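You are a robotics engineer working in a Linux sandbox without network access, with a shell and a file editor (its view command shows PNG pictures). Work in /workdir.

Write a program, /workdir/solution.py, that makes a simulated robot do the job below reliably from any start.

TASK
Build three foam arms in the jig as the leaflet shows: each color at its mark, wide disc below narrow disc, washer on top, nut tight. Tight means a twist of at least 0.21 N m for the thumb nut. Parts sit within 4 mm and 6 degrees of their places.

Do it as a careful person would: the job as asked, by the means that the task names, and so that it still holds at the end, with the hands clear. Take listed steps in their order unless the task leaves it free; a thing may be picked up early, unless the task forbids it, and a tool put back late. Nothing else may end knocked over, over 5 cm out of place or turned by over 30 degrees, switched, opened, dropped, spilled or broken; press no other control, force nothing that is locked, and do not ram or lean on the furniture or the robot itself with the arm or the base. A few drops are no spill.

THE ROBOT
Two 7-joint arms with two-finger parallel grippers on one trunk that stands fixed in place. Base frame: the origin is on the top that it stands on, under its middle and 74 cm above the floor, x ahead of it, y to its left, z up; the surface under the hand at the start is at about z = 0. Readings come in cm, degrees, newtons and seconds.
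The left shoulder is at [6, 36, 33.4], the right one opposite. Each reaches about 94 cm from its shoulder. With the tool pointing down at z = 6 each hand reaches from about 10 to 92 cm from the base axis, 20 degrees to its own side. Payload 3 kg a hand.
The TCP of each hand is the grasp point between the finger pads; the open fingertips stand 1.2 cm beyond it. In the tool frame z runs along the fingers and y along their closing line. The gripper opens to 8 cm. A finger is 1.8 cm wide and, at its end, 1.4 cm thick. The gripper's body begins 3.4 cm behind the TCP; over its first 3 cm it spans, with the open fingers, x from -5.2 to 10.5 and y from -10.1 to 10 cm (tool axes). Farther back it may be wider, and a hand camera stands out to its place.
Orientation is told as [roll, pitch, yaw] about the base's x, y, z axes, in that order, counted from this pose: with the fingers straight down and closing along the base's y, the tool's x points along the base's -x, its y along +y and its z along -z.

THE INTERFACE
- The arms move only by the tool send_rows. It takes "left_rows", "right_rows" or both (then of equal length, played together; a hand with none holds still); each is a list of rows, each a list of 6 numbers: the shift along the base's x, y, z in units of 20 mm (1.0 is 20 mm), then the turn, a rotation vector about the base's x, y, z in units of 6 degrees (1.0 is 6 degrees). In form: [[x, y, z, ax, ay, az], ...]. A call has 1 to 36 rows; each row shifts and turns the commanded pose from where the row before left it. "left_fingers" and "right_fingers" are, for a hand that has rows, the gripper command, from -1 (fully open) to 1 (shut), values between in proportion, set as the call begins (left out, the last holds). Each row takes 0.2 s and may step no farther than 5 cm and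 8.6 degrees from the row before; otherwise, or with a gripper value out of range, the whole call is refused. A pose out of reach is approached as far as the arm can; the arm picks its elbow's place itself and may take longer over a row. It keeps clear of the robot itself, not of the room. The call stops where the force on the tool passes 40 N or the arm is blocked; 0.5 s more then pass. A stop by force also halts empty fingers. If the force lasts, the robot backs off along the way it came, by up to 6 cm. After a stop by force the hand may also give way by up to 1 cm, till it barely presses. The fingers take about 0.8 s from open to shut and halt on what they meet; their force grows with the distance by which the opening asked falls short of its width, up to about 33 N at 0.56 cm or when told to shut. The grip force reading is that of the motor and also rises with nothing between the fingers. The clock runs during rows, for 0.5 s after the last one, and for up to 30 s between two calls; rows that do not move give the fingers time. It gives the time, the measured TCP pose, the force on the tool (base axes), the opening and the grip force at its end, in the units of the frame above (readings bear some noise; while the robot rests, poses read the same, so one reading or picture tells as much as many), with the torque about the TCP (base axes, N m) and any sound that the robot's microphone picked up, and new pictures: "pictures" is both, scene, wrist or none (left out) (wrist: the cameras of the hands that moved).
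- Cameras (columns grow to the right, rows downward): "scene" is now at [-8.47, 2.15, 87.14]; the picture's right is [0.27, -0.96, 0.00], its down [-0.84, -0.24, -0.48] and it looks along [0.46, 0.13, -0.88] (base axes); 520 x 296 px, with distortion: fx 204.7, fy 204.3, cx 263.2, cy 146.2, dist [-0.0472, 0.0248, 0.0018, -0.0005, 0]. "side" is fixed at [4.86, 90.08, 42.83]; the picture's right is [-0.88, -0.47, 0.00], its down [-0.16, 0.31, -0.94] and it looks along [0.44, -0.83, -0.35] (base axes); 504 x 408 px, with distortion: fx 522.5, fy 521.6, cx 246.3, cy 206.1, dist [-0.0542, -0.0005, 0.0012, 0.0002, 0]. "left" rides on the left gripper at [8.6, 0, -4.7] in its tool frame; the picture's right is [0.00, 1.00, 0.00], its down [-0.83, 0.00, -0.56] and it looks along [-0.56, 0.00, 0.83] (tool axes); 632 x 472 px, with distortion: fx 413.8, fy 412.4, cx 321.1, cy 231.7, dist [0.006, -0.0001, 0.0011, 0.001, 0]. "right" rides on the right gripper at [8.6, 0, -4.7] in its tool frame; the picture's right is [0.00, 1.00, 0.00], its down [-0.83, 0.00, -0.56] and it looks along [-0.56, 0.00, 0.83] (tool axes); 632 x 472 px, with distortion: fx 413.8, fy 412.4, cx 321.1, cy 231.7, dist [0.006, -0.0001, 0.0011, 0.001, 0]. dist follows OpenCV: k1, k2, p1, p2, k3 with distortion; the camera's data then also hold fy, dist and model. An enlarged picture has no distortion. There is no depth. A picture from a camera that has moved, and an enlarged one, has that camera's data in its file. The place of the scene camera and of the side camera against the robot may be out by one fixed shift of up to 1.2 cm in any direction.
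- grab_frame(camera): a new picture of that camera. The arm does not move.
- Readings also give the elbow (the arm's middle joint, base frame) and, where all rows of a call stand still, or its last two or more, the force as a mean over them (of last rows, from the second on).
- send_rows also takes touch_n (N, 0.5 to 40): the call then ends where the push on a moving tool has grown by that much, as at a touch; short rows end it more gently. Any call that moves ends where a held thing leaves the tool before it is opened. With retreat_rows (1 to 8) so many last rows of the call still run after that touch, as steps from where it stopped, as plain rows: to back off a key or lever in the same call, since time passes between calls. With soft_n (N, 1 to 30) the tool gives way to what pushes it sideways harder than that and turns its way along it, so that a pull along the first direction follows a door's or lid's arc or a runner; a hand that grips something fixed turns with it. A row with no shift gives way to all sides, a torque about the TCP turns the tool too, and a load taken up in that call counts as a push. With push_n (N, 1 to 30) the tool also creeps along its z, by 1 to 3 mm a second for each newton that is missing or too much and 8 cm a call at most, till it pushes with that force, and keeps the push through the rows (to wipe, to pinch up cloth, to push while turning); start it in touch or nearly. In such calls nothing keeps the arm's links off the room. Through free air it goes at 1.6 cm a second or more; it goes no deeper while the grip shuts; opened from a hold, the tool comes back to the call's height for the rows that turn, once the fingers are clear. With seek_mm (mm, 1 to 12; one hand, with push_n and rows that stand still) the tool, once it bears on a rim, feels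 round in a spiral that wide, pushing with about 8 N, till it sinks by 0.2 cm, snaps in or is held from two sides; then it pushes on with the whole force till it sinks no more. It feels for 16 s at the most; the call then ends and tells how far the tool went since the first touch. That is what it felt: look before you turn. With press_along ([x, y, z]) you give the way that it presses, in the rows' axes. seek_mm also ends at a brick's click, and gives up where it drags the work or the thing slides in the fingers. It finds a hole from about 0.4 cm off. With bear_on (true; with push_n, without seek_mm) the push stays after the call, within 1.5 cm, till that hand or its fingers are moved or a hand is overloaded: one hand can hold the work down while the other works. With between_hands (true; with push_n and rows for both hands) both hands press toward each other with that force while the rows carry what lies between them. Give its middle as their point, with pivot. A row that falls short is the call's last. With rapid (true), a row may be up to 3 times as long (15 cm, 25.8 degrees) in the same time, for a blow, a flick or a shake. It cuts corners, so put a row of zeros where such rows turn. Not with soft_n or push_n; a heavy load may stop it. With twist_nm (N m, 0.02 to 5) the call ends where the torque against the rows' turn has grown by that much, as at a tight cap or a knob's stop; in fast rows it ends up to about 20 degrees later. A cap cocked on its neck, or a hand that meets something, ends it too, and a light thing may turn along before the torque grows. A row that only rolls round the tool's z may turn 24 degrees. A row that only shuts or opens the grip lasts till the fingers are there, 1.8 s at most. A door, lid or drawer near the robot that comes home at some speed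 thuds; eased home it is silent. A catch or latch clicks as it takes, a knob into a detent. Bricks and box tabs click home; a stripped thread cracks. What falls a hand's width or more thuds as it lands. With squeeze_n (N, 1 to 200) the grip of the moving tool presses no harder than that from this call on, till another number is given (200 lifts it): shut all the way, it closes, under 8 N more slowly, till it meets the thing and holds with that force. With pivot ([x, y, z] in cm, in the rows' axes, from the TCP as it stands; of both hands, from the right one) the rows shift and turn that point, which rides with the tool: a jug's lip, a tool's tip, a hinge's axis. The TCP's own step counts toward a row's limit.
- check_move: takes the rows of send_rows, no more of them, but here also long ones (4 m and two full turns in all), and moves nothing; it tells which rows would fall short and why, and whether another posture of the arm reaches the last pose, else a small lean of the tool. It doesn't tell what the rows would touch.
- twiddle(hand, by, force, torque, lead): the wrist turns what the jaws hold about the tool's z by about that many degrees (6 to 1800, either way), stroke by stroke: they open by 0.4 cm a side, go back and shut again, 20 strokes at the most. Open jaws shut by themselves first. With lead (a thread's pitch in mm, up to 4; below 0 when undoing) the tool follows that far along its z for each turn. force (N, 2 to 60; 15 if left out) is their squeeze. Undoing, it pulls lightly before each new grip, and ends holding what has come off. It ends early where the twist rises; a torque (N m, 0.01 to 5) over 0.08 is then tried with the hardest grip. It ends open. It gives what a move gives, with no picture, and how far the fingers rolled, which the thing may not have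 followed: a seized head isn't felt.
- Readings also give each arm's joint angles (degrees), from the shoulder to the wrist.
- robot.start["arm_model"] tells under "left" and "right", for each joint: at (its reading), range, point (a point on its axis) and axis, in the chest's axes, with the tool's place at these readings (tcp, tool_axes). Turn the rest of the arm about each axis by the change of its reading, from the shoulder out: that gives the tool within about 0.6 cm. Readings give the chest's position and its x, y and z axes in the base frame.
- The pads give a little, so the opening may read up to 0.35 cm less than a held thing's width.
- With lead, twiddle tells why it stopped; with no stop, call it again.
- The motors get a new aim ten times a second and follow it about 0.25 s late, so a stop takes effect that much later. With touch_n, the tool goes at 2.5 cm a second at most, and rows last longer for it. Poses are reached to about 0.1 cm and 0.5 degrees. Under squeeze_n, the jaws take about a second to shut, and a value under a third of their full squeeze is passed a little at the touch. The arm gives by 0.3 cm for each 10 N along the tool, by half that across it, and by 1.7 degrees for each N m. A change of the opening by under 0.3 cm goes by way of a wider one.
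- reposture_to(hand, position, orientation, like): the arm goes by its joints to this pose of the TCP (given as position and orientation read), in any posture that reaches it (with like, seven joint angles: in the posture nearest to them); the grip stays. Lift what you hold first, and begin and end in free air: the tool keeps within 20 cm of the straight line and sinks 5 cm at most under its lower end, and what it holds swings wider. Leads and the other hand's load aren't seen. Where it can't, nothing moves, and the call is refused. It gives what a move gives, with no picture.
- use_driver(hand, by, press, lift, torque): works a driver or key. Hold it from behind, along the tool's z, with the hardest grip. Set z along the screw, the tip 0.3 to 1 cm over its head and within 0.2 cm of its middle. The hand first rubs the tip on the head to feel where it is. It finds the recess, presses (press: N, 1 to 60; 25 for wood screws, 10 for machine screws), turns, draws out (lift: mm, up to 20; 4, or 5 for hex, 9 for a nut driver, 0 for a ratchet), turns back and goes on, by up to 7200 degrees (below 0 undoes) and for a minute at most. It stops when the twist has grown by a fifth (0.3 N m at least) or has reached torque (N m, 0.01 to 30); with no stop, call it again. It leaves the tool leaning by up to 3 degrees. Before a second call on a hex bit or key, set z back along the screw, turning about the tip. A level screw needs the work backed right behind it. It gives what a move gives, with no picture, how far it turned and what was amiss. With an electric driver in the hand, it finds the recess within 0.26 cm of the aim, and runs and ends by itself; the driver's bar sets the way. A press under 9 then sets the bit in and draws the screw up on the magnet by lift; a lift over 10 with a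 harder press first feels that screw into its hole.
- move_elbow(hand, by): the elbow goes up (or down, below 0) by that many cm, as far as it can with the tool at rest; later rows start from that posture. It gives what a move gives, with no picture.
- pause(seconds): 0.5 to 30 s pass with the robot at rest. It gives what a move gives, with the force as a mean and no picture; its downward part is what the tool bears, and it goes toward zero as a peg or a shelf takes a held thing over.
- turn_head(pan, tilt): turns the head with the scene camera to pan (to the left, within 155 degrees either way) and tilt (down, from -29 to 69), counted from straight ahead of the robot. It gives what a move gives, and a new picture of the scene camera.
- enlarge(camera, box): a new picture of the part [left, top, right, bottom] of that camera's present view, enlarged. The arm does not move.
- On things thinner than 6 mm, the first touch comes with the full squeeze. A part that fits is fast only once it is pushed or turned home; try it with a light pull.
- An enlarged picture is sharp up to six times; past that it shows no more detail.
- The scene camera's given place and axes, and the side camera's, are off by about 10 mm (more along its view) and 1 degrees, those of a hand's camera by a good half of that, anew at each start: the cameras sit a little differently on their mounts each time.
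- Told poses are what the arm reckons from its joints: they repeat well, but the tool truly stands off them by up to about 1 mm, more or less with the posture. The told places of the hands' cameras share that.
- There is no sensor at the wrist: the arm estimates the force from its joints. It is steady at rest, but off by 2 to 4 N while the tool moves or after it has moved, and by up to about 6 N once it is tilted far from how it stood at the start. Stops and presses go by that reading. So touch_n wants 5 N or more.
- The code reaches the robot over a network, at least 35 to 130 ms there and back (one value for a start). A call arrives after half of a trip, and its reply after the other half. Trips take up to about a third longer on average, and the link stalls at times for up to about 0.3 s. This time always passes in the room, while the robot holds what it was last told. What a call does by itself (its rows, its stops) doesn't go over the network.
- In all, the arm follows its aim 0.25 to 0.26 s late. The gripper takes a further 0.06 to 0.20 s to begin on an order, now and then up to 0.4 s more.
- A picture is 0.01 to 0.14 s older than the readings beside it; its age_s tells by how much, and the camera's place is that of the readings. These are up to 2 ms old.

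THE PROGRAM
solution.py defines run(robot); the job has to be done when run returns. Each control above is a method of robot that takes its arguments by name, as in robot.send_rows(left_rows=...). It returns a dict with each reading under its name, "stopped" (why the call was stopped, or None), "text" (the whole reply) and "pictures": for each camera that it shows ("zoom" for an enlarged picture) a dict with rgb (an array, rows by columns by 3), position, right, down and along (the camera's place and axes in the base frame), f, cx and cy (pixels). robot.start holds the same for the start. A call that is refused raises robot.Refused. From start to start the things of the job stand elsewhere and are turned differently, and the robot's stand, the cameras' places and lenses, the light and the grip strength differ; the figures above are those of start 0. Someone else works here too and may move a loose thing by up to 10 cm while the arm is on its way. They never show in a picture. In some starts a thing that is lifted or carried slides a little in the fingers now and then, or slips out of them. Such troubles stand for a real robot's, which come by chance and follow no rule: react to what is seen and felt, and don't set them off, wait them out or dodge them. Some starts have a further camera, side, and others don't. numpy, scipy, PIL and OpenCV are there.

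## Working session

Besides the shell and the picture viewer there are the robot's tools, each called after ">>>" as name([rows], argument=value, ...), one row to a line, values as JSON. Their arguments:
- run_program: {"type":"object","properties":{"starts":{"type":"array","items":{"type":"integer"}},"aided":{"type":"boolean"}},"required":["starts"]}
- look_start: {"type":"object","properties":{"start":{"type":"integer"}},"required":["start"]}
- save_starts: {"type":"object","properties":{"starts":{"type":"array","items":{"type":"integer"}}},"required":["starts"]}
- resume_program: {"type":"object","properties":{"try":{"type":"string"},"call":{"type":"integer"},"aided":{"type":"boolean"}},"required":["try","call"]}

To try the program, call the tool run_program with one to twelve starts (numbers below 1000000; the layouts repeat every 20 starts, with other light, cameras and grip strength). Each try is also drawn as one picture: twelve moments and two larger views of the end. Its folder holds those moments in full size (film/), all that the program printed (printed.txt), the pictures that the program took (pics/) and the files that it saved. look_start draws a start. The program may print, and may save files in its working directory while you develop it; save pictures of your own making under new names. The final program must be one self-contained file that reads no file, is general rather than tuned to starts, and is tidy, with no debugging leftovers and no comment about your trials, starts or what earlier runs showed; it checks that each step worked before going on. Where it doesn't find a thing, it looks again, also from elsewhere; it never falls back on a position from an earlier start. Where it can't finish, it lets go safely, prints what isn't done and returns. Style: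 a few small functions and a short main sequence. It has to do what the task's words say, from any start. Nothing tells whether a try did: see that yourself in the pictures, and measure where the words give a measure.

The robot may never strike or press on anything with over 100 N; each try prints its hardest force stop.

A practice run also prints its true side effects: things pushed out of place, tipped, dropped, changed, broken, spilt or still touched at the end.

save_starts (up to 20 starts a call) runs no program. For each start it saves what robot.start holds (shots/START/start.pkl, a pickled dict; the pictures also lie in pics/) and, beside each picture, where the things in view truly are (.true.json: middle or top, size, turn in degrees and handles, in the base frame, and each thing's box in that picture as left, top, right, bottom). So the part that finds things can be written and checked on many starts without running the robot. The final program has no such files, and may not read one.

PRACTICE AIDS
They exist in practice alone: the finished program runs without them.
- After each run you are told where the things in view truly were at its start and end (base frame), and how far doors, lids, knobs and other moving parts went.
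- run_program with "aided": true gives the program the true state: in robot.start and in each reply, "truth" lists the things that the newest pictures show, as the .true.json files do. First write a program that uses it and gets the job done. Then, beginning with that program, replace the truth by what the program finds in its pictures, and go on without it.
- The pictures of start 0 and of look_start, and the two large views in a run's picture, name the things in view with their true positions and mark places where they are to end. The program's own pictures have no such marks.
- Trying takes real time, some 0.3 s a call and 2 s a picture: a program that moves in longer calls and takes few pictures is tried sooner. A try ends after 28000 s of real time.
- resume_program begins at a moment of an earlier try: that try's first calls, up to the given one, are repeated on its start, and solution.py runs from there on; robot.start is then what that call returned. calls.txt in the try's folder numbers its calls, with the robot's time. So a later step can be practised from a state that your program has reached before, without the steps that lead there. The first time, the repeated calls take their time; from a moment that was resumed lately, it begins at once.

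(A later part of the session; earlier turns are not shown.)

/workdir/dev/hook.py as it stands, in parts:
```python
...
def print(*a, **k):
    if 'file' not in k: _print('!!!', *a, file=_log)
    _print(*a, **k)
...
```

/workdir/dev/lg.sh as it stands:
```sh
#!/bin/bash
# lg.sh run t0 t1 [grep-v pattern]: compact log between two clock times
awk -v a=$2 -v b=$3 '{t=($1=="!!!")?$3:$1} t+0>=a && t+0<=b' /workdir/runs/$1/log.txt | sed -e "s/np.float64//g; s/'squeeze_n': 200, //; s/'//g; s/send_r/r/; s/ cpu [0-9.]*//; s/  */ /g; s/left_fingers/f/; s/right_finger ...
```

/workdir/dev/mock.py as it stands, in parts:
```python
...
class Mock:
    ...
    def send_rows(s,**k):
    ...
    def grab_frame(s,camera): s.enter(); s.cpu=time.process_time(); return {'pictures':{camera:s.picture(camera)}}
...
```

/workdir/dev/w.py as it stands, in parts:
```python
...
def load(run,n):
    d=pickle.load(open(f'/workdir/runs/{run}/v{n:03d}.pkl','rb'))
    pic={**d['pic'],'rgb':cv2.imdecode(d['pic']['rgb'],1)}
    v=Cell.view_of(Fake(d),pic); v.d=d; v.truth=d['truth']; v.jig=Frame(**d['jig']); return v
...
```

```bash
cd /workdir && cat > dev/audit2.py <<'E'
import json,glob,sys,re,numpy as np
np.set_printoptions(precision=2,suppress=True,linewidth=220)
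R=[]
for f in sorted(glob.glob('runs/%s_start*/audit.json'%sys.argv[1])):
    log=open(f.replace('audit.json','log.txt')).read().split('JOB DONE')[0].split('\n')
    ev=[]; cur=[]
    for i,l in enumerate(log):
        if ' twiddl ' in l:
            cur.append(re.search(r'rolled: ([-\d.]+)',l)[1])
            if 'rose' in l:
                mz=[float(re.search(r'Mz (\S+)',x)[1]) for x in log[i:i+5]]
                ev.append((cur,mz)); cur=[]
    for (c,D),(rolled,mz) in zip(json.load(open(f)).items(),ev):
        y0=D[0][1]; w=lambda y:np.nan if y is None or y0 is None else (y-y0+180)%360-180
        lo=np.array([d[2] for d in D if d[0]<0]); ti=np.array([d[2] for d in D if d[0]>0])
        end=w(D[-2][1]); back=w(D[16][1])
        # nut angle (looser positive) at each reading
        at=np.minimum(end+4*np.arange(14,-1,-1),back); al=np.maximum(back-4*np.arange(14,-1,-1),0)
        # same wrist angles on both ways: the difference cancels what depends on the posture
        d=(ti[:-1][::-1]-lo[:-1])   # index k: wrist 4(k+1) degrees back
        a1=at[:-1][::-1]; a2=al[:-1]
        best=min((np.var((d-0.0095*np.maximum(k-a1,0)-0.008*np.maximum(k-a2,0))[1:]),k) for k in range(0,70))
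        R.append((best[1]*0.0095,mz[3]-mz[4],d[1:4].mean()-d[-4:].mean()))
        print(f.split('/')[1][-3:],c[0],'grip %4.1f'%D[1][3],'rolled %-22s'%','.join(rolled),'held-open %.2f'%(mz[3]-mz[4]),'back %d end %d'%(back,end),'T %.2f'%R[-1][0],'res %.2f'%best[0]**.5, d[1:] if R[-1][0]<0.27 else '')
R=np.array(R);print(R.mean(0),R.std(0),np.corrcoef(R.T)[0])
E
python3 dev/audit2.py 027
```

```text
100 g grip 30.8 rolled 2.0                    held-open 0.20 back 61 end 5 T 0.38 res 0.14 
100 b grip 30.6 rolled 150.0,38.0             held-open 0.44 back 45 end -7 T 0.38 res 0.07 
100 p grip 30.0 rolled 150.0,37.0             held-open 0.43 back 48 end -7 T 0.28 res 0.17 
101 g grip 40.4 rolled 18.0                   held-open 0.43 back 53 end -5 T 0.39 res 0.15 
101 b grip 40.4 rolled 2.0                    held-open 0.53 back 54 end -3 T 0.40 res 0.11 
101 p grip 39.7 rolled 2.0                    held-open 0.43 back 53 end -5 T 0.30 res 0.06 
102 g grip 27.1 rolled 22.0                   held-open 0.22 back 35 end -2 T 0.21 res 0.21 [0.42 0.67 0.52 0.46 0.32 0.21 0.95 0.67 0.28 0.22 0.44 0.16 0.1 ]
102 b grip 26.9 rolled 12.0                   held-open 0.40 back 57 end 0 T 0.28 res 0.14 
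103 g grip 42.4 rolled 2.0                    held-open 0.50 back 60 end 2 T 0.59 res 0.14 
103 b grip 42.1 rolled 2.0                    held-open 0.42 back 57 end -1 T 0.43 res 0.13 
103 p grip 42.0 rolled 8.0                    held-open 0.36 back 57 end -2 T 0.34 res 0.15 
104 g grip 32.6 rolled 2.0                    held-open 0.29 back 47 end -9 T 0.30 res 0.10 
104 b grip 33.0 rolled 12.0                   held-open 0.18 back 60 end 2 T 0.35 res 0.12 
104 p grip 32.5 rolled 3.0                    held-open 0.27 back 60 end 4 T 0.37 res 0.09 
105 g grip 40.8 rolled 2.0                    held-open 0.44 back 61 end 8 T 0.54 res 0.10 
105 b grip 41.5 rolled 2.0                    held-open 0.44 back 60 end 9 T 0.49 res 0.14 
105 p grip 41.1 rolled 2.0                    held-open 0.55 back 60 end 9 T 0.47 res 0.08 
106 g grip 43.0 rolled 150.0,11.0             held-open 0.49 back 60 end 2 T 0.29 res 0.14 
106 b grip 42.8 rolled 2.0                    held-open 0.51 back 60 end 2 T 0.47 res 0.10 
106 p grip 43.0 rolled 150.0,34.0             held-open 0.37 back 54 end -5 T 0.28 res 0.09 
107 g grip 40.3 rolled 2.0                    held-open 0.40 back 51 end -7 T 0.30 res 0.04 
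107 b grip 39.7 rolled 2.0                    held-open 0.44 back 59 end 9 T 0.44 res 0.09 
107 p grip 39.7 rolled 2.0                    held-open 0.30 back 60 end 1 T 0.32 res 0.03 
t96 g grip 44.8 rolled 2.0                    held-open 0.38 back 50 end -8 T 0.40 res 0.11 
t96 b grip 44.4 rolled 150.0,21.0             held-open 0.42 back 58 end -1 T 0.28 res 0.12 
t96 p grip 44.6 rolled 22.0                   held-open 0.46 back 60 end 3 T 0.37 res 0.13 
t97 g grip 28.2 rolled 27.0                   held-open 0.33 back 60 end 5 T 0.37 res 0.06 
t97 b grip 28.2 rolled 150.0,27.0             held-open 0.25 back 57 end -1 T 0.30 res 0.09 
t97 p grip 28.3 rolled 150.0,47.0             held-open 0.38 back 56 end 0 T 0.36 res 0.07 
t98 g grip 30.0 rolled 150.0,38.0             held-open 0.33 back 48 end -6 T 0.34 res 0.09 
t98 b grip 30.5 rolled 2.0                    held-open 0.45 back 57 end 1 T 0.33 res 0.10 
t98 p grip 30.1 rolled 150.0,42.0             held-open 0.55 back 55 end -1 T 0.32 res 0.08 
t99 g grip 33.9 rolled 150.0,12.0             held-open 0.48 back 59 end 0 T 0.32 res 0.11 
t99 b grip 33.9 rolled 150.0,28.0             held-open 0.37 back 60 end 1 T 0.30 res 0.09 
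t99 p grip 33.7 rolled 150.0,27.0             held-open 0.29 back 60 end 4 T 0.34 res 0.12 
[0.36 0.39 0.45] [0.08 0.1  0.11] [1.   0.39 0.8 ]
```

```bash
cd /workdir && grep -il "crack" runs/0*/log.txt | head; grep -h -o "sound[^']*" runs/027_*/log.txt | sort | uniq -c | sort -rn | head -5; grep -m1 -A5 twiddl runs/027_start96/log.txt | cut -c1-220; grep -h "TQ\|crack" runs/01[0-3]*/log.txt 2>/dev/null | head -5
cat > dev/e12.py <<'E'
import numpy as np
def run(robot):
    r=robot.start; log=open('log.txt','w',buffering=1)
    h=min(('left','right'),key=lambda h:r[h+'_position'][2])
    def rows(n,turn=0,z=0,f=None,**k):
        nonlocal r
        if f is not None: k[h+'_fingers']=1-f/4
        r=robot.send_rows(**{h+'_rows':[[0,0,z/2/n,0,0,-turn/6/n]]*n},**k)
        extra=[l for l in r['text'].split('\n') if not l.startswith(('left_','right_','clock','chest','head pan')) and 'joints allow' not in l]
        if extra: P(extra)
        return r[h+'_moment'][2]
    def yaw():
        T=robot.grab_frame(camera=h)['truth']
        return [(int(t['yaw'])) for t in T if ('nut' in t['name'] or 'spindle' in t['name']) and np.linalg.norm(np.array(t['centre'][:2])-r[h+'_position'][:2])<2]
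    def P(*a): print(*a,file=log)
    P(h,r[h+'_position'],r[h+'_joint angles'][6],yaw())
    for z in (0,-0.25,-0.2):
        m=rows(1,f=4.4); rows(3,-45,z); base=rows(1); rows(1,f=0,squeeze_n=200); P('regrip',r[h+'_position'],r[h+'_grip_force'],'base',m,base,yaw())
        P(' '.join('%s/%.2f'%((m:=rows(1,5),yaw())[1],m) for k in range(10)))
    P(rows(1,f=4.4),yaw())
E
cp dev/e12.py solution.py
```

```text
 543.1    #414 twiddl l 0 {'by': 150, 'force': 33, 'torque': np.float64(0.29), 'lead': 1.25} [36.13, 14.18, 18.22] q [ 48 -15 -14 160  -6  34 -58] F [-0.5, 1.3, -1.3] Mz -0.06 w 4.15 fingers rolled: 2.0 strokes: 2 stoppe
 544.3    #415 send_r l 1 {'left_fingers': -0.1} [36.12, 14.08, 18.23] q [ 48 -15 -14 160  -6  34 -57] F [-1.0, 2.4, -1.5] Mz -0.01 w 4.39
 546.0    #416 send_r l 1 {'squeeze_n': 200, 'left_fingers': 1.0} [36.12, 14.08, 18.23] q [ 48 -15 -14 160  -6  34 -57] F [-1.0, 2.4, -1.5] Mz 0.02 w 2.65
 548.9    #417 send_r l 12 {} [36.1, 14.09, 18.23] q [ 50 -15 -15 160  -7  34 -65] F [-2.2, 0.6, 0.4] Mz 0.46 w 2.65
 549.9    #418 send_r l 1 {'squeeze_n': 200, 'left_fingers': -0.1} [36.1, 14.09, 18.23] q [ 50 -15 -15 160  -7  34 -66] F [-1.2, 1.5, 0.8] Mz 0.08 w 4.45
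 550.8    #419 send_r l 2 {} [36.09, 14.13, 24.02] q [ 49 -24 -13 158  -8  46 -66] F [-0.8, 2.5, 0.7] Mz 0.02 w 4.45
```

>>> resume_program(try="027_start96", call=418, aided=true)

```text
start 96: the program ran to its end; ended at 588 s after 78 calls; force stops 0; side effects: none; picture: runs/028_start96/film.png
truly, at the start (base frame, cm): arm spindle middle [24.0, 30.0, 3.6], turned 89.0 degrees; wide green foam disc middle [24.1, -32.6, 1.9], turned -127.0 degrees; narrow green foam disc middle [47.7, -18.0, 2.5], turned 162.0 degrees; thick washer middle [42.1, 37.4, 1.6], turned -30.0 degrees; arm spindle middle [30.5, 30.0, 3.6], turned 89.0 degrees; wide blue foam disc middle [37.7, -13.4, 2.5], turned 98.0 degrees; narrow blue foam disc middle [49.3, -27.0, 2.5], turned 175.0 degrees; thick washer middle [45.5, 28.4, 1.6], turned -90.0 degrees; arm spindle middle [37.0, 30.0, 3.6], turned 89.0 degrees; wide pink foam disc middle [35.8, -32.3, 1.8], turned 3.0 degrees; narrow pink foam disc middle [31.2, -13.5, 2.5], turned -112.0 degrees; thick washer middle [48.8, 15.6, 1.6], turned 106.0 degrees; thumb nut middle [26.4, 11.8, 1.9], turned -22.0 degrees; thumb nut middle [21.3, 4.6, 1.9], turned 19.0 degrees; thumb nut middle [22.1, -11.1, 1.9], turned -56.0 degrees; foam arm leaflet middle [63.6, 2.3, 13.3], turned -90.0 degrees
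truly, at the end (base frame, cm): arm spindle middle [36.0, -4.0, 10.0], turned 91.0 degrees; wide green foam disc middle [36.0, 14.0, 12.1], turned -139.0 degrees; narrow green foam disc middle [36.0, 14.0, 14.6], turned -139.0 degrees; thick washer middle [36.0, 5.0, 16.3], turned -47.0 degrees; arm spindle middle [36.0, 14.0, 10.0], turned 93.0 degrees; wide blue foam disc middle [36.0, 5.0, 12.2], turned 112.0 degrees; narrow blue foam disc middle [36.0, 5.0, 14.7], turned -155.0 degrees; thick washer middle [36.0, 14.0, 16.3], turned -133.0 degrees; arm spindle middle [36.0, 5.0, 10.0], turned 90.0 degrees; wide pink foam disc middle [36.0, -4.0, 12.2], turned 15.0 degrees; narrow pink foam disc middle [36.0, -3.9, 14.7], turned -97.0 degrees; thick washer middle [36.0, -3.9, 16.3], turned 77.0 degrees; thumb nut middle [26.4, 11.8, 1.9], turned -22.0 degrees; thumb nut middle [21.3, 4.6, 1.9], turned 19.0 degrees; thumb nut middle [36.0, 14.0, 17.4], turned 22.0 degrees; arm jig middle [35.0, 5.0, 2.8], turned -90.0 degrees
```

```bash
cd /workdir && cp keep/solution_026.py solution.py; cat runs/028_start96/log.txt | cut -c1-330
```

```text
left [36.1, 14.08, 18.23] -66.3 [87, 32]
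regrip [36.11, 14.06, 18.29] 44.7 base 0.07 -0.03 [88, 32]
[86, 30]/0.20 [86, 31]/0.27 [85, 29]/0.37 [85, 25]/0.56 [84, 21]/0.54 [84, 17]/0.66 [84, 16]/0.58 [84, 16]/0.52 [86, 17]/0.35 [86, 17]/0.15
regrip [36.11, 14.09, 18.05] 44.6 base -0.08 -0.1 [88, 19]
[85, 16]/0.56 [86, 16]/0.36 [86, 17]/0.18 [86, 16]/0.33 [85, 15]/0.51 [84, 14]/0.60 [84, 14]/0.49 [85, 15]/0.41 [86, 15]/0.35 [86, 16]/0.16
regrip [36.08, 14.07, 17.83] 45.0 base 0.18 0.05 [86, 15]
[86, 15]/0.08 [87, 16]/0.12 [94, 24]/-0.48 [94, 23]/-0.07 [92, 21]/0.04 [87, 17]/0.10 [86, 15]/0.40 [86, 15]/0.22 [86, 16]/0.23 [87, 17]/0.00
0.05 [93, 22]
```

```bash
cd /workdir; W=190 bash dev/lg.sh 027_start102 738 765; python3 - <<'E'
import re,glob
# slides seen in hand, per start
for f in sorted(glob.glob('/workdir/runs/02[027]_start*/log.txt')):
    out=[]
    for l in open(f):
        m=re.search(r'measure_held v\d+ (.*?) \[.*truetilt (\d+) intool \[(.*?)\] \[(.*?)\]',l)
        if m and m[1]!='spindle':
            c=[float(x) for x in m[3].split()]
            if abs(c[0])>0.22 or int(m[2])>4: out.append('%s@%s x%.2f z%.2f t%s'%(m[1].replace(' disc',''),l.split()[0],c[0],c[2],m[2]))
        if 'slipped' in l: out.append('SLIP '+l.split()[2])
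    if out: print(f.split('/')[3],'; '.join(out)[:330])
E
```

```text
 738.3 #513 r l 2 [30.99, 0.05, 23.98] F [-0.8, -0.2, -0.5] Mz 0.17 w 4.46
 738.3 sight_stack v172 narrow blue disc [31.03 0.1 14.69] tilt 0.0 sh 0.68 ERR [0.03 0. 0.09] tt 0 off [0.04 0.05 0. ]
 738.3 sight_stack v172 nut [31.05 0.09 17.47] tilt 0.0 sh 0.87 ERR [0.05 0.09 0.07] tt 0 off [0.05 0.04 0.02]
 738.3 ===== pink nut call 514
 747.7 #515 repost l 0 [18.69, 2.55, 23.97] F [-0.3, -0.7, -0.5] Mz -0.23 w 4.46
 749.1 #516 r l 4 {f: -1.0} [18.58, 2.6, 8.39] F [-0.7, -0.2, 0.9] Mz -0.19 w 7.96
 749.1 refit v173 nut [16.8 2.05 1.9 ] tilt 0.0 sh 0.92 ERR [ 0. 0.05 -0. ] tt 0 moved [ 0.01 -0.03 0. ]
 750.5 #518 r l 1 {f: -0.1} [18.05, 2.44, 6.54] F [0.6, -0.7, 1.2] Mz -0.16 w 4.46
 750.5 refit v174 nut [16.8 2.05 1.9 ] tilt 0.0 sh 0.92 ERR [ 0. 0.05 -0. ] tt 0 moved [-0. 0. 0.]
 752.7 #520 r l 5 {touch_n: 12} [16.73, 2.02, 2.73] F [0.4, -1.0, 0.1] Mz -0.32 w 4.46
 754.3 #521 r l 1 {f: 1.0} [16.73, 2.02, 2.73] F [0.5, -0.8, -0.3] Mz -0.31 w 2.68
 755.1 #522 r l 1 [16.7, 2.02, 3.51] F [-0.4, -0.6, -0.8] Mz -0.29 w 2.68
 756.0 #523 r l 2 [18.7, 2.57, 9.22] F [-1.6, -1.0, -0.3] Mz -0.17 w 2.68
 757.4 #524 r l 4 [18.69, 2.51, 23.94] F [0.4, 0.0, -1.7] Mz -0.31 w 2.67
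 757.4 held v175 nut [18.68 2.57 22.94] tilt 0.7 sh 0.82 ERR [-0.12 0.07 0.14] tt 1 intool [-0.35 0.06 0.93] [ 0.33 -0. -0.94]
 760.3 #526 repost l 0 [35.02, -23.01, 24.01] F [-0.9, 1.5, 0.5] Mz -0.38 w 2.67
 762.5 #527 r l 35 {touch_n: 9} [35.04, -22.99, 20.53] F [-0.8, -0.1, -0.4] Mz -0.27 w 0.0 heard: thud stopped in row 7 (left hand): the held thing left the tool; 
!!! At 762 s: the nut slipped out of the fingers.
 763.3 #528 r l 1 [35.03, -23.02, 24.08] F [0.6, 0.4, 0.6] Mz -0.22 w 0.0
 764.8 #529 r l 1 {f: -1.0} [35.05, -23.03, 24.05] F [-0.1, 0.0, 0.7] Mz -0.29 w 8.0
 764.8 ===== pink nut call 529
020_start40 SLIP 402
020_start47 SLIP 369
020_start52 SLIP 337
027_start100 narrow blue@327.1 x0.04 z0.66 t20
027_start101 nut@754.7 x-0.61 z1.15 t0
027_start102 washer@411.6 x-0.37 z0.99 t0; washer@413.9 x-0.38 z0.96 t0; nut@757.4 x-0.35 z0.93 t1; SLIP 762; nut@788.6 x-1.19 z0.67 t180; nut@830.6 x-0.73 z1.87 t180; nut@930.1 x-0.73 z1.96 t180; nut@1003.3 x-0.73 z2.02 t180
027_start103 wide pink@260.8 x0.01 z0.65 t17; narrow blue@314.9 x-0.02 z0.63 t19
027_start104 wide green@212.4 x-0.39 z0.82 t0; wide green@215.6 x-0.30 z0.98 t2
027_start105 narrow blue@323.7 x-0.01 z0.63 t19
027_start106 wide pink@268.1 x-0.05 z0.71 t28; washer@393.5 x-0.28 z1.02 t0; washer@395.4 x-0.24 z0.99 t0
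027_start96 wide green@219.6 x-0.01 z0.68 t13; wide pink@271.9 x-0.01 z0.61 t16
027_start97 wide green@249.2 x0.04 z0.71 t23; wide green@253.7 x0.04 z0.71 t5; narrow green@334.4 x0.34 z0.77 t0; narrow green@337.2 x0.36 z0.72 t1
027_start99 wide green@227.5 x0.02 z0.70 t24; wide green@231.0 x-0.63 z1.03 t1; wide green@232.9 x-0.63 z1.03 t1; washer@428.5 x0.17 z1.21 t42
```

```bash
cd /workdir && cat src/c_things.py
```

```text
# ---------------------------------------------------------------- the jig and the leaflet

@dataclass
class Frame:
    """A place on the table with a heading."""
    origin: np.ndarray
    yaw: float

    @property
    def axes(self):
        return turn(UP * self.yaw)

    def point(self, x, y, z):
        return self.origin + self.axes @ [x, y, z]


SOCKETS = (SOCKET_PITCH, 0.0, -SOCKET_PITCH)
JIG_EDGES = joined(rectangle(-1, 0, PLATE_TOP - 0.1, 4.5, 13.5, 20) + [
    edge for y in SOCKETS for edge in
    rectangle(0, y, SOCKET_TOP, 1.45, 1.45, 10) + rectangle(LABEL_X, y, PLATE_TOP, 1.02, 2.98, 10)])
LEAFLET_AXES = turn(Y * LEAFLET_LEAN)
LEAFLET_EDGES = joined([segment((0, -21, 0.5), (0, 21, 0.5), 30)] + [
    segment((0, y, 0.5), (0, y, 0.5) + 22 * LEAFLET_AXES[:, 2], 40) for y in (-21, 21)])


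def placed(edges, origin, yaw):
    points, tangents = (part @ turn(UP * yaw).T for part in edges)
    return points + origin, tangents, np.ones(len(points))


def spot_jig(view):
    """The rough place of the middle socket, by the grey plate with three labels, or None."""
    step = 0.25
    x, y = np.meshgrid(np.arange(-8, 8.1, step), np.arange(-15, 15.1, step), indexing='ij')
    label = (abs(x - LABEL_X) < 1) & (abs((y + 4.5) % SOCKET_PITCH - 4.5) < 3)
    pattern = np.float32(label | (abs(x + 1) > 4.5) | (abs(y) > 13.5))
    ahead = view.on_level(view.eye + view.axes[:, 2], PLATE_TOP)
    best, jig = 0.65, None
    for yaw in range(-40, 41, 4):
        points, rgb = ground_plan(view, ahead, 28, 36, step, yaw)
        chroma = view.chroma(cv2.blur(rgb, (3, 3)))
        vivid = np.where(np.linalg.norm(chroma, axis=2) > 0.55, 0.45, chroma @ [1, -1])
        match = cv2.matchTemplate(np.float32(vivid), pattern, cv2.TM_CCOEFF_NORMED)
        row, column = np.unravel_index(match.argmax(), match.shape)
        if match.max() > best:
            middle = points[row + x.shape[0] // 2, column + x.shape[1] // 2]
            best, jig = match.max(), Frame(middle * [1, 1, 0], yaw)
    return jig


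def fit_jig(views, jig, mount, spreads, reaches):
    """Fits the camera's mount and the jig's pose, each within its spread; also gives the worst share."""
    def outline(values, view):
        view.set_mount(values[:6])
        return placed(JIG_EDGES, values[6:9], values[9])

    values, shares = fit(views, outline, np.r_[mount, jig.origin, jig.yaw],
                         np.r_[[spreads[0]] * 6, spreads[1] * np.array([1, 1, 0.03, 3])], reaches)
    for view in views:
        view.set_mount(values[:6])
    return Frame(values[6:9], values[9]), values[:6], min(shares)


def fit_mount(views, jig, random):
    """The jig and the camera's mount that agree with views from several sides."""
    reaches = (3, 3, 2, 2, 1.5, 1, 1, 0.7, 0.4, 0.2, 0.2, 0.1, 0.1, 0.05)
    for spread in np.linspace(0, 1.5, 25):
        shift = random.normal(0, spread, 3)
        guess = Frame(jig.origin + views[0].told[1] @ shift * [1, 1, 0], jig.yaw)
        found, mount, _ = fit_jig(views, guess, np.r_[shift, 0, 0, 0], (1, 1), reaches)
        if all(fit_jig([view], found, mount, (0.05, 0.05), NEAR_SEARCH[2:])[2] > 0.5 for view in views):
            return found, mount
    raise Setback('the jig was not made out clearly')


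def patch_chroma(view, jig, x, y, half_x, half_y):
    rgb = ground_plan(view, jig.point(x, y, PLATE_TOP), half_x, half_y, 0.2, jig.yaw)[1]
    return np.median(view.chroma(rgb), (0, 1))


def colour_cast(view, jig):
    """The camera's colour cast, from the bluish grey of the jig's plate."""
    return view.cast + patch_chroma(view, jig, 0, 0, 3, 13) - [-0.035, 0.05]


def read_marks(view, jig):
    """For each colour, how far along the jig the socket at its label lies."""
    def colour_at(y):
        seen = patch_chroma(view, jig, LABEL_X, y, 0.8, 2.6)
        return max(COLOURS, key=lambda colour: unit(np.array(CHROMA[colour])) @ seen)

    return {colour_at(y): y for y in SOCKETS}


def fit_leaflet(views, jig):
    """The middle of the leaflet's lower edge, sought behind the board."""
    def outline(values, _):
        return placed(LEAFLET_EDGES, [*values[:2], 0], values[2])

    fits = [fit(views, outline, [*jig.point(17.8, y, 0)[:2], jig.yaw], [1, 2, 2], (1.2, 0.8, 0.4, 0.2))
            for y in np.arange(-9, 10, 1.5)]
    (x, y, yaw), _ = max(fits, key=lambda found: sum(found[1]))
    return Frame(np.array([x, y, 0]), yaw)


# ---------------------------------------------------------------- the parts and their outlines

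@dataclass(eq=False)
class Part:
    """A part's z runs along its hole; a spindle's runs from its foot to its tip."""
    kind: str
    centre: np.ndarray
    axes: np.ndarray
    share: float = 0.0

    @property
    def axis(self):
        return self.axes[:, 2]

    @property
    def tilt(self):
        return min(angle(self.axis, UP), angle(self.axis, -UP))

    def moved(self, shift, rotation):
        return Part(self.kind, self.centre + shift, turn(rotation) @ self.axes)

    def out_of(self, place, axes):
        """The part in base axes, if it was given in those of a pose."""
        return Part(self.kind, place + axes @ self.centre, axes @ self.axes, self.share)

    def into(self, place, axes):
        return self.out_of(-place @ axes, axes.T)

    def sections(self):
        """The part as cylinders: radius, from, to."""
        if self.kind == 'spindle':
            return [FOOT, SLEEVE, COLLAR, THREAD]
        radius, height = ROUND[self.kind]
        return [(radius, -height / 2, height / 2)]

    def surface(self, every=4):
        return self.centre + np.concatenate([
            radius * CIRCLE[::every] + UP * z for radius, low, high in self.sections()
            for z in np.linspace(low, high, int(high - low) + 2)]) @ self.axes.T

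    def bottom(self):
        return self.surface()[:, 2].min()


CIRCLE = np.array([[np.cos(a), np.sin(a), 0] for a in np.arange(64) * np.pi / 32])


def rim(eye, radius, z, outward, every=1, weight=1.0):
    """The circle at one end of a cylinder about z; `outward` is the way that its face looks."""
    ring = CIRCLE[::every]
    facing = ((eye[2] - z) * outward > 0) | (ring @ eye > radius)
    return radius * ring + UP * z, ring[:, [1, 0, 2]] * [-1, 1, 0], facing * weight


def flanks(eye, radius, low, high, count, weight=1.0):
    """The two straight sides of a cylinder about z."""
    distance = max(np.hypot(*eye[:2]), 1e-6)
    limb = np.arccos(min(radius / distance, 1)) * np.array([-1, 1]) + np.arctan2(eye[1], eye[0])
    plain = np.full(count, weight * (distance > 1.5 * radius))
    return [(*segment((x, y, low), (x, y, high), count), plain)
            for x, y in zip(radius * np.cos(limb), radius * np.sin(limb))]


def behind(points, eye, radius, z):
    """Which points a disc at height z hides from the eye."""
    share = (z - points[:, 2]) / (eye[2] - points[:, 2] + 1e-9)
    crossing = points[:, :2] + share[:, None] * (eye[:2] - points[:, :2])
    return (share > 1e-3) & (share < 1) & (np.linalg.norm(crossing, axis=1) < radius + 0.05)


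def round_outline(kind, eye):
    """Both rims, the sides and the hole; seen from above, the lower edges fade into shadow."""
    radius, height = ROUND[kind]
    way = np.copysign(1, eye[2])
    depth, bore, sunk = (NUT_WHEEL, 0.47, 0) if kind == 'nut' else (height, 0.44, 0.1)
    near, far = way * height / 2, way * (height / 2 - depth)
    open_to_eye = abs(eye[2] - near) > 0.55 * np.hypot(*eye[:2])
    faint = (0.6 if 'disc' in kind else 0.3) if open_to_eye else 1
    return joined([rim(eye, radius, near, way), rim(eye, radius, far, -way, 1, faint),
                   rim(eye, bore, near - way * sunk, way, 2, 0.7 * open_to_eye)]
                  + flanks(eye, radius, far, near, 14, faint * (0.7 if open_to_eye else 2)))


def foot_edges(eye):
    """The long edges and the end of a spindle's square foot."""
    half, low, high = FOOT
    pieces = []
    for a, b in ((X, Y), (Y, -X), (-X, -Y), (-Y, X)):
        corner, seen = half * (a + b), (eye @ a > half, eye @ b > half)
        pieces.append((*segment(corner + UP * low, corner + UP * high, 8), np.full(8, 0.7 * any(seen))))
        pieces.append((*segment(corner + UP * low, half * (a - b) + UP * low, 4), np.full(4, 0.7 * seen[0])))
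    return pieces


def spindle_outline(eye):
    points, tangents, plain = joined(
        flanks(eye, *SLEEVE, 20) + flanks(eye, *THREAD, 20) + foot_edges(eye)
        + [rim(eye, SLEEVE[0], SLEEVE[1], -1, 2), rim(eye, COLLAR[0], COLLAR[1], -1, 2),
           rim(eye, COLLAR[0], COLLAR[2], 1, 2), rim(eye, 0.3, 8.0, 1, 8)])
    for radius, z in ((COLLAR[0], COLLAR[1]), (COLLAR[0], COLLAR[2]), SLEEVE[:2]):
        plain[behind(points, eye, radius, z)] = 0
    return points, tangents, plain


def outline_of(part, view):
    eye = (view.eye - part.centre) @ part.axes
    points, tangents, plain = (spindle_outline(eye) if part.kind == 'spindle'
                               else round_outline(part.kind, eye))
    return points @ part.axes.T + part.centre, tangents @ part.axes.T, plain


def fit_part(view, part, shifts, turns, reaches):
    """Fits a part that may shift by about the given vectors and turn by the given turns."""
    shifts, turns = np.reshape(shifts, (-1, 3)), np.reshape(turns, (-1, 3))

    def posed(values):
        return part.moved(values[:len(shifts)] @ shifts, values[len(shifts):] @ turns)

    count = len(shifts) + len(turns)
    values, shares = fit([view], lambda values, _: outline_of(posed(values), view),
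                         np.zeros(count), np.ones(count), reaches)
    fitted = posed(values)
    fitted.share = shares[0]
    return fitted


def best_of(parts):
    return max(parts, key=lambda part: part.share)


def polished(view, part, shift, tilt):
    """A doubtful fit, or the best of those begun at random around it."""
    random = np.random.default_rng(0)
    for _ in range(16):
        if not 0.35 < part.share < 0.88 or not has_colour(view, part):
            break
        shifts, turns = shift * np.eye(3), tilt * part.axes.T[:2]
        trial = part.moved(random.normal(size=3) @ shifts, random.normal(size=2) @ turns)
        part = best_of([part, fit_part(view, trial, shifts, turns, WIDE_SEARCH[1:])])
    return part


# ---------------------------------------------------------------- finding loose parts

PLAN_STEP, PLAN_LEVEL = 0.2, 2.4
LEVEL_SHIFTS = 0.6 * np.array([X, Y])


def hue_of(kind):
    return kind.split()[1] if 'disc' in kind else 'grey'


def likeness(view, rgb, kind):
    """How much colours look like a kind of part, up to a constant."""
    off = np.linalg.norm(view.chroma(rgb) - CHROMA[hue_of(kind)], axis=-1)
    if 'disc' in kind:
        return np.float32(np.exp(-0.5 * (off / 0.25) ** 2))
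    light = np.log(rgb.mean(-1) + 6) * (-1 if kind == 'nut' else 1)
    return np.float32(0.6 * np.exp(-0.5 * (off / 0.14) ** 2) + 0.8 * light)


def shifted(plan, offset):
    shift = np.float32([[1, 0, -offset[1] / PLAN_STEP], [0, 1, -offset[0] / PLAN_STEP]])
    return cv2.warpAffine(plan, shift, plan.shape[::-1], borderMode=cv2.BORDER_REPLICATE)


def peaks(response, least, most):
    top = np.flatnonzero((response == maximum_filter(response, 15)) & (response > least))
    return top[np.argsort(-response.flat[top])][:most]


def blobs(like, usable, radius):
    """Where in a ground plan a patch of some size stands out all round."""
    inner = cv2.GaussianBlur(cv2.morphologyEx(like, cv2.MORPH_CLOSE, np.ones((7, 7))), (0, 0), 2.5)
    outer = np.sort([shifted(like, way * (radius + 0.9)) for way in CIRCLE[::4]], 0)[8:15].mean(0)
    return peaks(cv2.GaussianBlur(inner - outer, (0, 0), 2) * usable, 0.16, 14)


def bars(like, usable):
    """Where in a ground plan a bar like a spindle's sleeve stands out, and along which way."""
    ways, responses = CIRCLE[:32:2], []
    for way in ways:
        along = np.mean([shifted(like, way * t) for t in np.linspace(-2.4, 2.4, 7)], 0)
        beside = [shifted(along, np.cross(UP, way) * t) for t in (-1.9, 1.9, -0.6, 0.6)]
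        responses.append(np.minimum(*beside[2:]) - np.maximum(*beside[:2]))
    response = cv2.GaussianBlur(np.max(responses, 0), (0, 0), 2) * usable
    return [(at, ways[np.argmax(responses, 0).flat[at]]) for at in peaks(response, 0.25, 8)]


def resting(view, kind, point, axes, level):
    """A part on the line of sight through a point, with its lowest point at a level."""
    height = level - Part(kind, np.zeros(3), axes).bottom()
    return Part(kind, view.on_level(point, height), axes)


def has_colour(view, part):
    """Whether the part's face has the colour of its kind, and is dark or light as it should be."""
    radius, low, high = SLEEVE if part.kind == 'spindle' else part.sections()[0]
    middle = part.centre + part.axis * (low + high) / 2
    inner, outer = (view.sample(view.project(middle + CIRCLE * size))
                    for size in (0.6 * radius, radius + 1.2))
    off = np.linalg.norm(np.median(view.chroma(inner), 0) - CHROMA[hue_of(part.kind)])
    if part.kind in ('washer', 'nut'):
        return off < 0.2 and (np.median(inner) < np.median(outer)) == (part.kind == 'nut')
    return off < (0.25 if part.kind == 'spindle' else 0.35)


def levels_near(jig, point):
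    """The heights of the floors that a part seen at a point may lie on."""
    x, y, _ = abs((point - jig.point(-1, 0, 0)) @ jig.axes)
    return {next(top for top, half_x, half_y in FLOORS if x < half_x + slack and y < half_y + slack)
            for slack in (-1, 2)}


def fit_round(view, kind, point, levels):
    """The pose that best explains a blob: flat if that fits, else leaning or on its side."""
    flat = best_of([fit_part(view, resting(view, kind, point, np.eye(3), level),
                             LEVEL_SHIFTS, [], WIDE_SEARCH) for level in levels])
    if flat.share > (0.9 if len(levels) > 1 else 0.78):  # away from an edge, parts seldom lean
        return flat
    leans = ([np.eye(3)] + [turn(way * lean) for way in CIRCLE[::8] for lean in (25, 50)]
             + [turn(way * 90) for way in CIRCLE[:32:8]])
    fits = [fit_part(view, resting(view, kind, point, axes, 0.5), np.diag([0.6, 0.6, 0.5]),
                     15 * axes.T[:2], WIDE_SEARCH) for axes in leans]
    fits.sort(key=lambda part: -part.share)
    tilted = best_of([polished(view, part, 0.35, 12) for part in fits[:2]])
    return tilted if tilted.share > max(flat.share + 0.06, 0.75) else flat


def lying_axes(way):
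    """A spindle's axes as it lies in the rack, on a flat of its foot."""
    return np.array([np.cross(UP, way), UP, way]).T


def fit_spindle(view, point, way):
    """The pose of a lying spindle whose sleeve is seen at a point, running roughly one way."""
    sleeve, fits = view.on_level(point, 3.2), []
    for yaw in (0, 12, -12, 24, -24):
        along = turn(UP * yaw) @ way
        fits += [fit_part(view, Part('spindle', sleeve + ahead * to_tip, lying_axes(to_tip)),
                          0.6 * np.eye(3), [6 * UP, 3 * np.cross(UP, along)], (1.0,) + WIDE_SEARCH)
                 for to_tip in (along, -along) for ahead in (1.5, 2.5, 3.5, 4.5)]
        if best_of(fits).share > 0.75:
            break
    return polished(view, best_of(fits), 0.3, 2)


def sightings(view, is_free):
    """Guesses at what lies in a picture: a kind, a point and, for a spindle, its direction."""
    points, rgb = ground_plan(view, view.on_level(view.eye + view.axes[:, 2], PLAN_LEVEL), 28, 36, PLAN_STEP)
    usable = view.shows(view.project(points)) & is_free(points)
    points = points.reshape(-1, 3)

    def like(kind):
        return cv2.GaussianBlur(likeness(view, rgb, kind), (0, 0), 0.8)

    for kind in [f'wide {colour} disc' for colour in COLOURS]:
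        yield from ((kind, points[at], None) for at in blobs(like(kind), usable, ROUND[kind][0]))
    yield from (('spindle', points[at], way) for at, way in bars(like('spindle'), usable))
    for kind in ('washer', 'nut'):
        yield from ((kind, points[at], None) for at in blobs(like(kind), usable, ROUND[kind][0]))


def identify(view, jig, kind, point, way):
    """The part at a sighting in an enlarged picture, or None."""
    if kind == 'spindle':
        part = fit_spindle(view, point, way)
    else:
        part = best_of([fit_round(view, name, point, levels_near(jig, point))
                        for name in {kind, kind.replace('wide', 'narrow')}])
    return part if part.share > 0.68 and has_colour(view, part) else None
```

```bash
cd /workdir && for s in 020_start40 020_start47 020_start52; do echo == $s; n=$(grep -n "slipped" runs/$s/log.txt | head -1 | cut -d: -f1); sed -n "$((n-6)),$((n))p" runs/$s/log.txt | sed -E "s/ q \[[^]]*\]//; s/ F \[[^]]*\]//; s/ cpu.*//" | cut -c1-150; tail -n +$n runs/$s/log.txt | grep "identify.*-> [wn]" | head -3 | cut -c1-150; done; echo; n=$(grep -n "refused" runs/027_start97/log.txt | cut -d: -f1 | tr '\n' ' '); for k in $n; do sed -n "$((k-4)),$((k+3))p" runs/027_start97/log.txt | grep -v "calib\|ident" | sed -E "s/ F \[[^]]*\].*//; s/ cpu.*//" | cut -c1-210; echo; done | head -30; ls dev
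```

```text
== 020_start40
 394.9    #331 send_r l 1 {'squeeze_n': 200, 'left_fingers': 1.0} [48.84, 25.87, 2.64] Mz 0.17 w 3.01
 395.9    #332 send_r l 2 {} [48.8, 25.85, 4.6] Mz -0.02 w 3.01
 397.4    #333 send_r l 5 {} [48.78, 25.84, 24.05] Mz 0.05 w 3.01
 397.4 measure_held v133 washer [48.84 25.79 23.  ] tilt 0.4 sh 0.81  intool [-0.08 -0.02  1.05] [-0.    0.01 -1.  ]
 400.8    #335 repost l 0 {} [37.27, 2.22, 24.4] Mz 0.13 w 0.0 heard: thud stopped (left hand): the held thing left the tool; the commanded pose is no
 401.8    #336 send_r l 2 {} [36.98, 4.03, 28.97] Mz 0.01 w 0.0
!!! At 402 s: the washer slipped out of the fingers.
 415.3 identify v139 washer [43.29  8.63  2.4 ] -> washer [43.16  9.08  0.96] tilt 23.6 sh 0.89  cpu 0.4
 415.3 identify v141 nut [26.29 22.23  2.4 ] -> nut [26.12 22.26  1.9 ] tilt 0.0 sh 0.96  cpu 0.0
 415.3 identify v142 nut [22.49 -0.17  2.4 ] -> nut [22.42 -0.28  1.9 ] tilt 0.0 sh 0.98  cpu 0.0
== 020_start47
 364.9    #295 send_r l 2 {} [48.95, 28.99, 4.58] Mz -0.09 w 3.06
 366.6    #296 send_r l 5 {} [48.93, 28.98, 24.05] Mz -0.05 w 3.03
 366.6 measure_held v128 washer [48.62 28.81 22.76] tilt 29.4 sh 0.49  intool [-0.35 -0.01  1.29] [-0.49  0.   -0.87]
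 367.9    #298 repost l 0 {} [48.94, 28.96, 24.0] Mz 0.03 w 0.0 stopped (left hand): the held thing left the tool; the commanded pose is now the measu
 366.6 !! posture differs [  25.  -12.   -0.  146.   26.   67. -141.]
 369.0    #299 send_r l 2 {} [47.08, 25.57, 27.1] Mz -0.16 w 0.0
!!! At 369 s: the washer slipped out of the fingers.
 384.5 identify v136 washer [48.75 28.72  2.4 ] -> washer [49.02 29.1   1.6 ] tilt 0.0 sh 0.97  cpu 0.0
 384.5 identify v137 washer [42.75 24.12  2.4 ] -> washer [42.89 24.29  1.6 ] tilt 0.0 sh 0.96  cpu 0.0
 384.5 identify v139 nut [25.35  0.92  2.4 ] -> nut [25.15  0.97  1.9 ] tilt 0.0 sh 0.97  cpu 0.0
== 020_start52
 330.9    #285 send_r l 1 {'squeeze_n': 200, 'left_fingers': 1.0} [48.39, 29.49, 2.79] Mz 0.11 w 2.97
 331.8    #286 send_r l 2 {} [48.31, 29.48, 4.76] Mz 0.01 w 2.97
 333.4    #287 send_r l 5 {} [48.35, 29.46, 24.03] Mz -0.02 w 2.97
 333.4 measure_held v124 washer [48.33 29.43 22.82] tilt 0.3 sh 0.79  intool [ 0.03 -0.01  1.21] [-0. -0. -1.]
 335.8    #289 repost l 0 {} [36.77, 4.67, 24.0] Mz 0.07 w 0.0 heard: thud stopped (left hand): the held thing left the tool; the commanded pose is no
 336.7    #290 send_r l 2 {} [36.58, 2.64, 28.53] Mz 0.04 w 0.0
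!!! At 337 s: the washer slipped out of the fingers.
 344.1 identify v133 washer [47.54 24.22  2.4 ] -> washer [47.87 24.57  1.6 ] tilt 0.0 sh 0.99  cpu 0.0
 344.1 identify v134 washer [44.74 19.42  2.4 ] -> washer [44.83 19.8   1.6 ] tilt 0.0 sh 0.97  cpu 0.0
 344.1 identify v135 washer [44.34  7.02  2.4 ] -> washer [44.34  6.99  1.6 ] tilt 0.0 sh 0.96  cpu 0.0

 126.1    #85 send_r r 4 {} [36.9, 40.54, 23.83] q [ 53  64  36  40 -29  73 -15]
 126.1 measure_held v58 spindle [36.88 39.94 23.49] tilt 88.6 sh 0.89 ERR [-0.02  0.04  0.09] truetilt 90 intool [0.65 0.02 0.24] [ 0.98  0.   -0.19]
 126.1 REFUSED reposture_to {'hand': 'right', 'position': array([23.2, 35.7, 48.6]), 'orientation': array([53.4, 18.1, 42.2]), 'like': array([52.5, 27.3, 17.2, 72.4, 48.5, 73.7, 22.9])}
 127.6    #88 send_r r 2 {} [36.72, 36.81, 27.08] q [ 44  51  39  62 -28  67 -12]
!!! At 128 s: reposture_to was refused: it found no way there; nothing moved.
 127.6 ===== green spindle call 88
 127.6 REFUSED reposture_to {'hand': 'right', 'position': array([36. , 23.7, 29. ]), 'orientation': array([  1.5,  79. , -88.5]), 'like': array([ 55.7,  13.6,   2.5, 122.4, 131.9,  43.9,  31.1])}
 128.8    #90 send_r r 2 {} [36.61, 32.89, 30.2] q [ 37  41  41  75 -25  64 -13]

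!!! At 128 s: reposture_to was refused: it found no way there; nothing moved.
 127.6 ===== green spindle call 88
 127.6 REFUSED reposture_to {'hand': 'right', 'position': array([36. , 23.7, 29. ]), 'orientation': array([  1.5,  79. , -88.5]), 'like': array([ 55.7,  13.6,   2.5, 122.4, 131.9,  43.9,  31.1])}
 128.8    #90 send_r r 2 {} [36.61, 32.89, 30.2] q [ 37  41  41  75 -25  64 -13]
!!! At 129 s: reposture_to was refused: it found no way there; nothing moved.
 128.8 ===== green spindle call 90
 134.3    #91 repost r 0 {} [36.0, 23.7, 29.03] q [ 51  14   7 122 131  43  31]
 134.3 measure_held v60 spindle [36.02 24.22 29.72] tilt 0.4 sh 0.90 ERR [0.02 0.02 0.02] truetilt 1 intool [0.78 0.03 0.38] [ 0.98  0.   -0.2 ]

 316.8    #229 repost l 0 {} [45.17, 25.32, 41.63] q [  35  -30  -18  135   -5   72 -140]
 318.6    #230 repost l 0 {} [15.89, 62.87, 45.31] q [  -1  -67  -49  131  -16  108 -100]
 318.6 REFUSED reposture_to {'hand': 'right', 'position': array([44.1,  1.2, 24. ]), 'orientation': array([ -0.,  -0., 150.]), 'like': array([  36.5,    4.1,    7.8,  128.1,   -0.7,   47.9, -105.2])}
 319.8    #232 send_r r 2 {} [33.08, -31.65, 70.57] q [  1 -33   4  92   2 121   5]
!!! At 320 s: reposture_to was refused: it found no way there; nothing moved.
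 320.6    #233 send_r r 1 {'squeeze_n': 200, 'right_fingers': -1.0} [33.1, -31.61, 70.61] q [  1 -33   4  92   3 121   5]
 320.6 ===== green narrow {} disc call 233
 324.9    #234 repost r 0 {} [44.45, 1.29, 23.99] q [ 36   5   8 127  -1  48  30]

audit.py
audit2.py
base.py
build.sh
c1.py
data.py
e1.py
e10.py
e11.py
e12.py
e2.py
e3.py
e4.py
e5.py
e6.py
e7.py
e8.py
e9.py
ed.py
ex.py
h_audit.py
h_sp.py
h_tq.py
h_tw.py
hook.py
k2.py
kin.py
lg.sh
mk.sh
mock.py
mockall.sh
mont.py
n1.py
n10.py
n11.py
n12.py
n13.py
n14.py
n15.py
n16.py
n17.py
n18.py
n19.py
n2.py
n20.py
n21.py
n22.py
n23.py
n24.py
n25.py
n26.py
n27.py
n28.py
n29.py
n3.py
n30.py
n31.py
n32.py
n33.py
n34.py
n35.py
n36.py
n37.py
n38.py
n39.py
n4.py
n40.py
n41.py
n42.py
n5.py
n6.py
n7.py
n8.py
n9.py
pk.py
st.py
t1.py
t10.py
t2.py
t3.py
t4.py
t5.py
t6.py
t7.py
t8.py
t9.py
v.py
w.py
```

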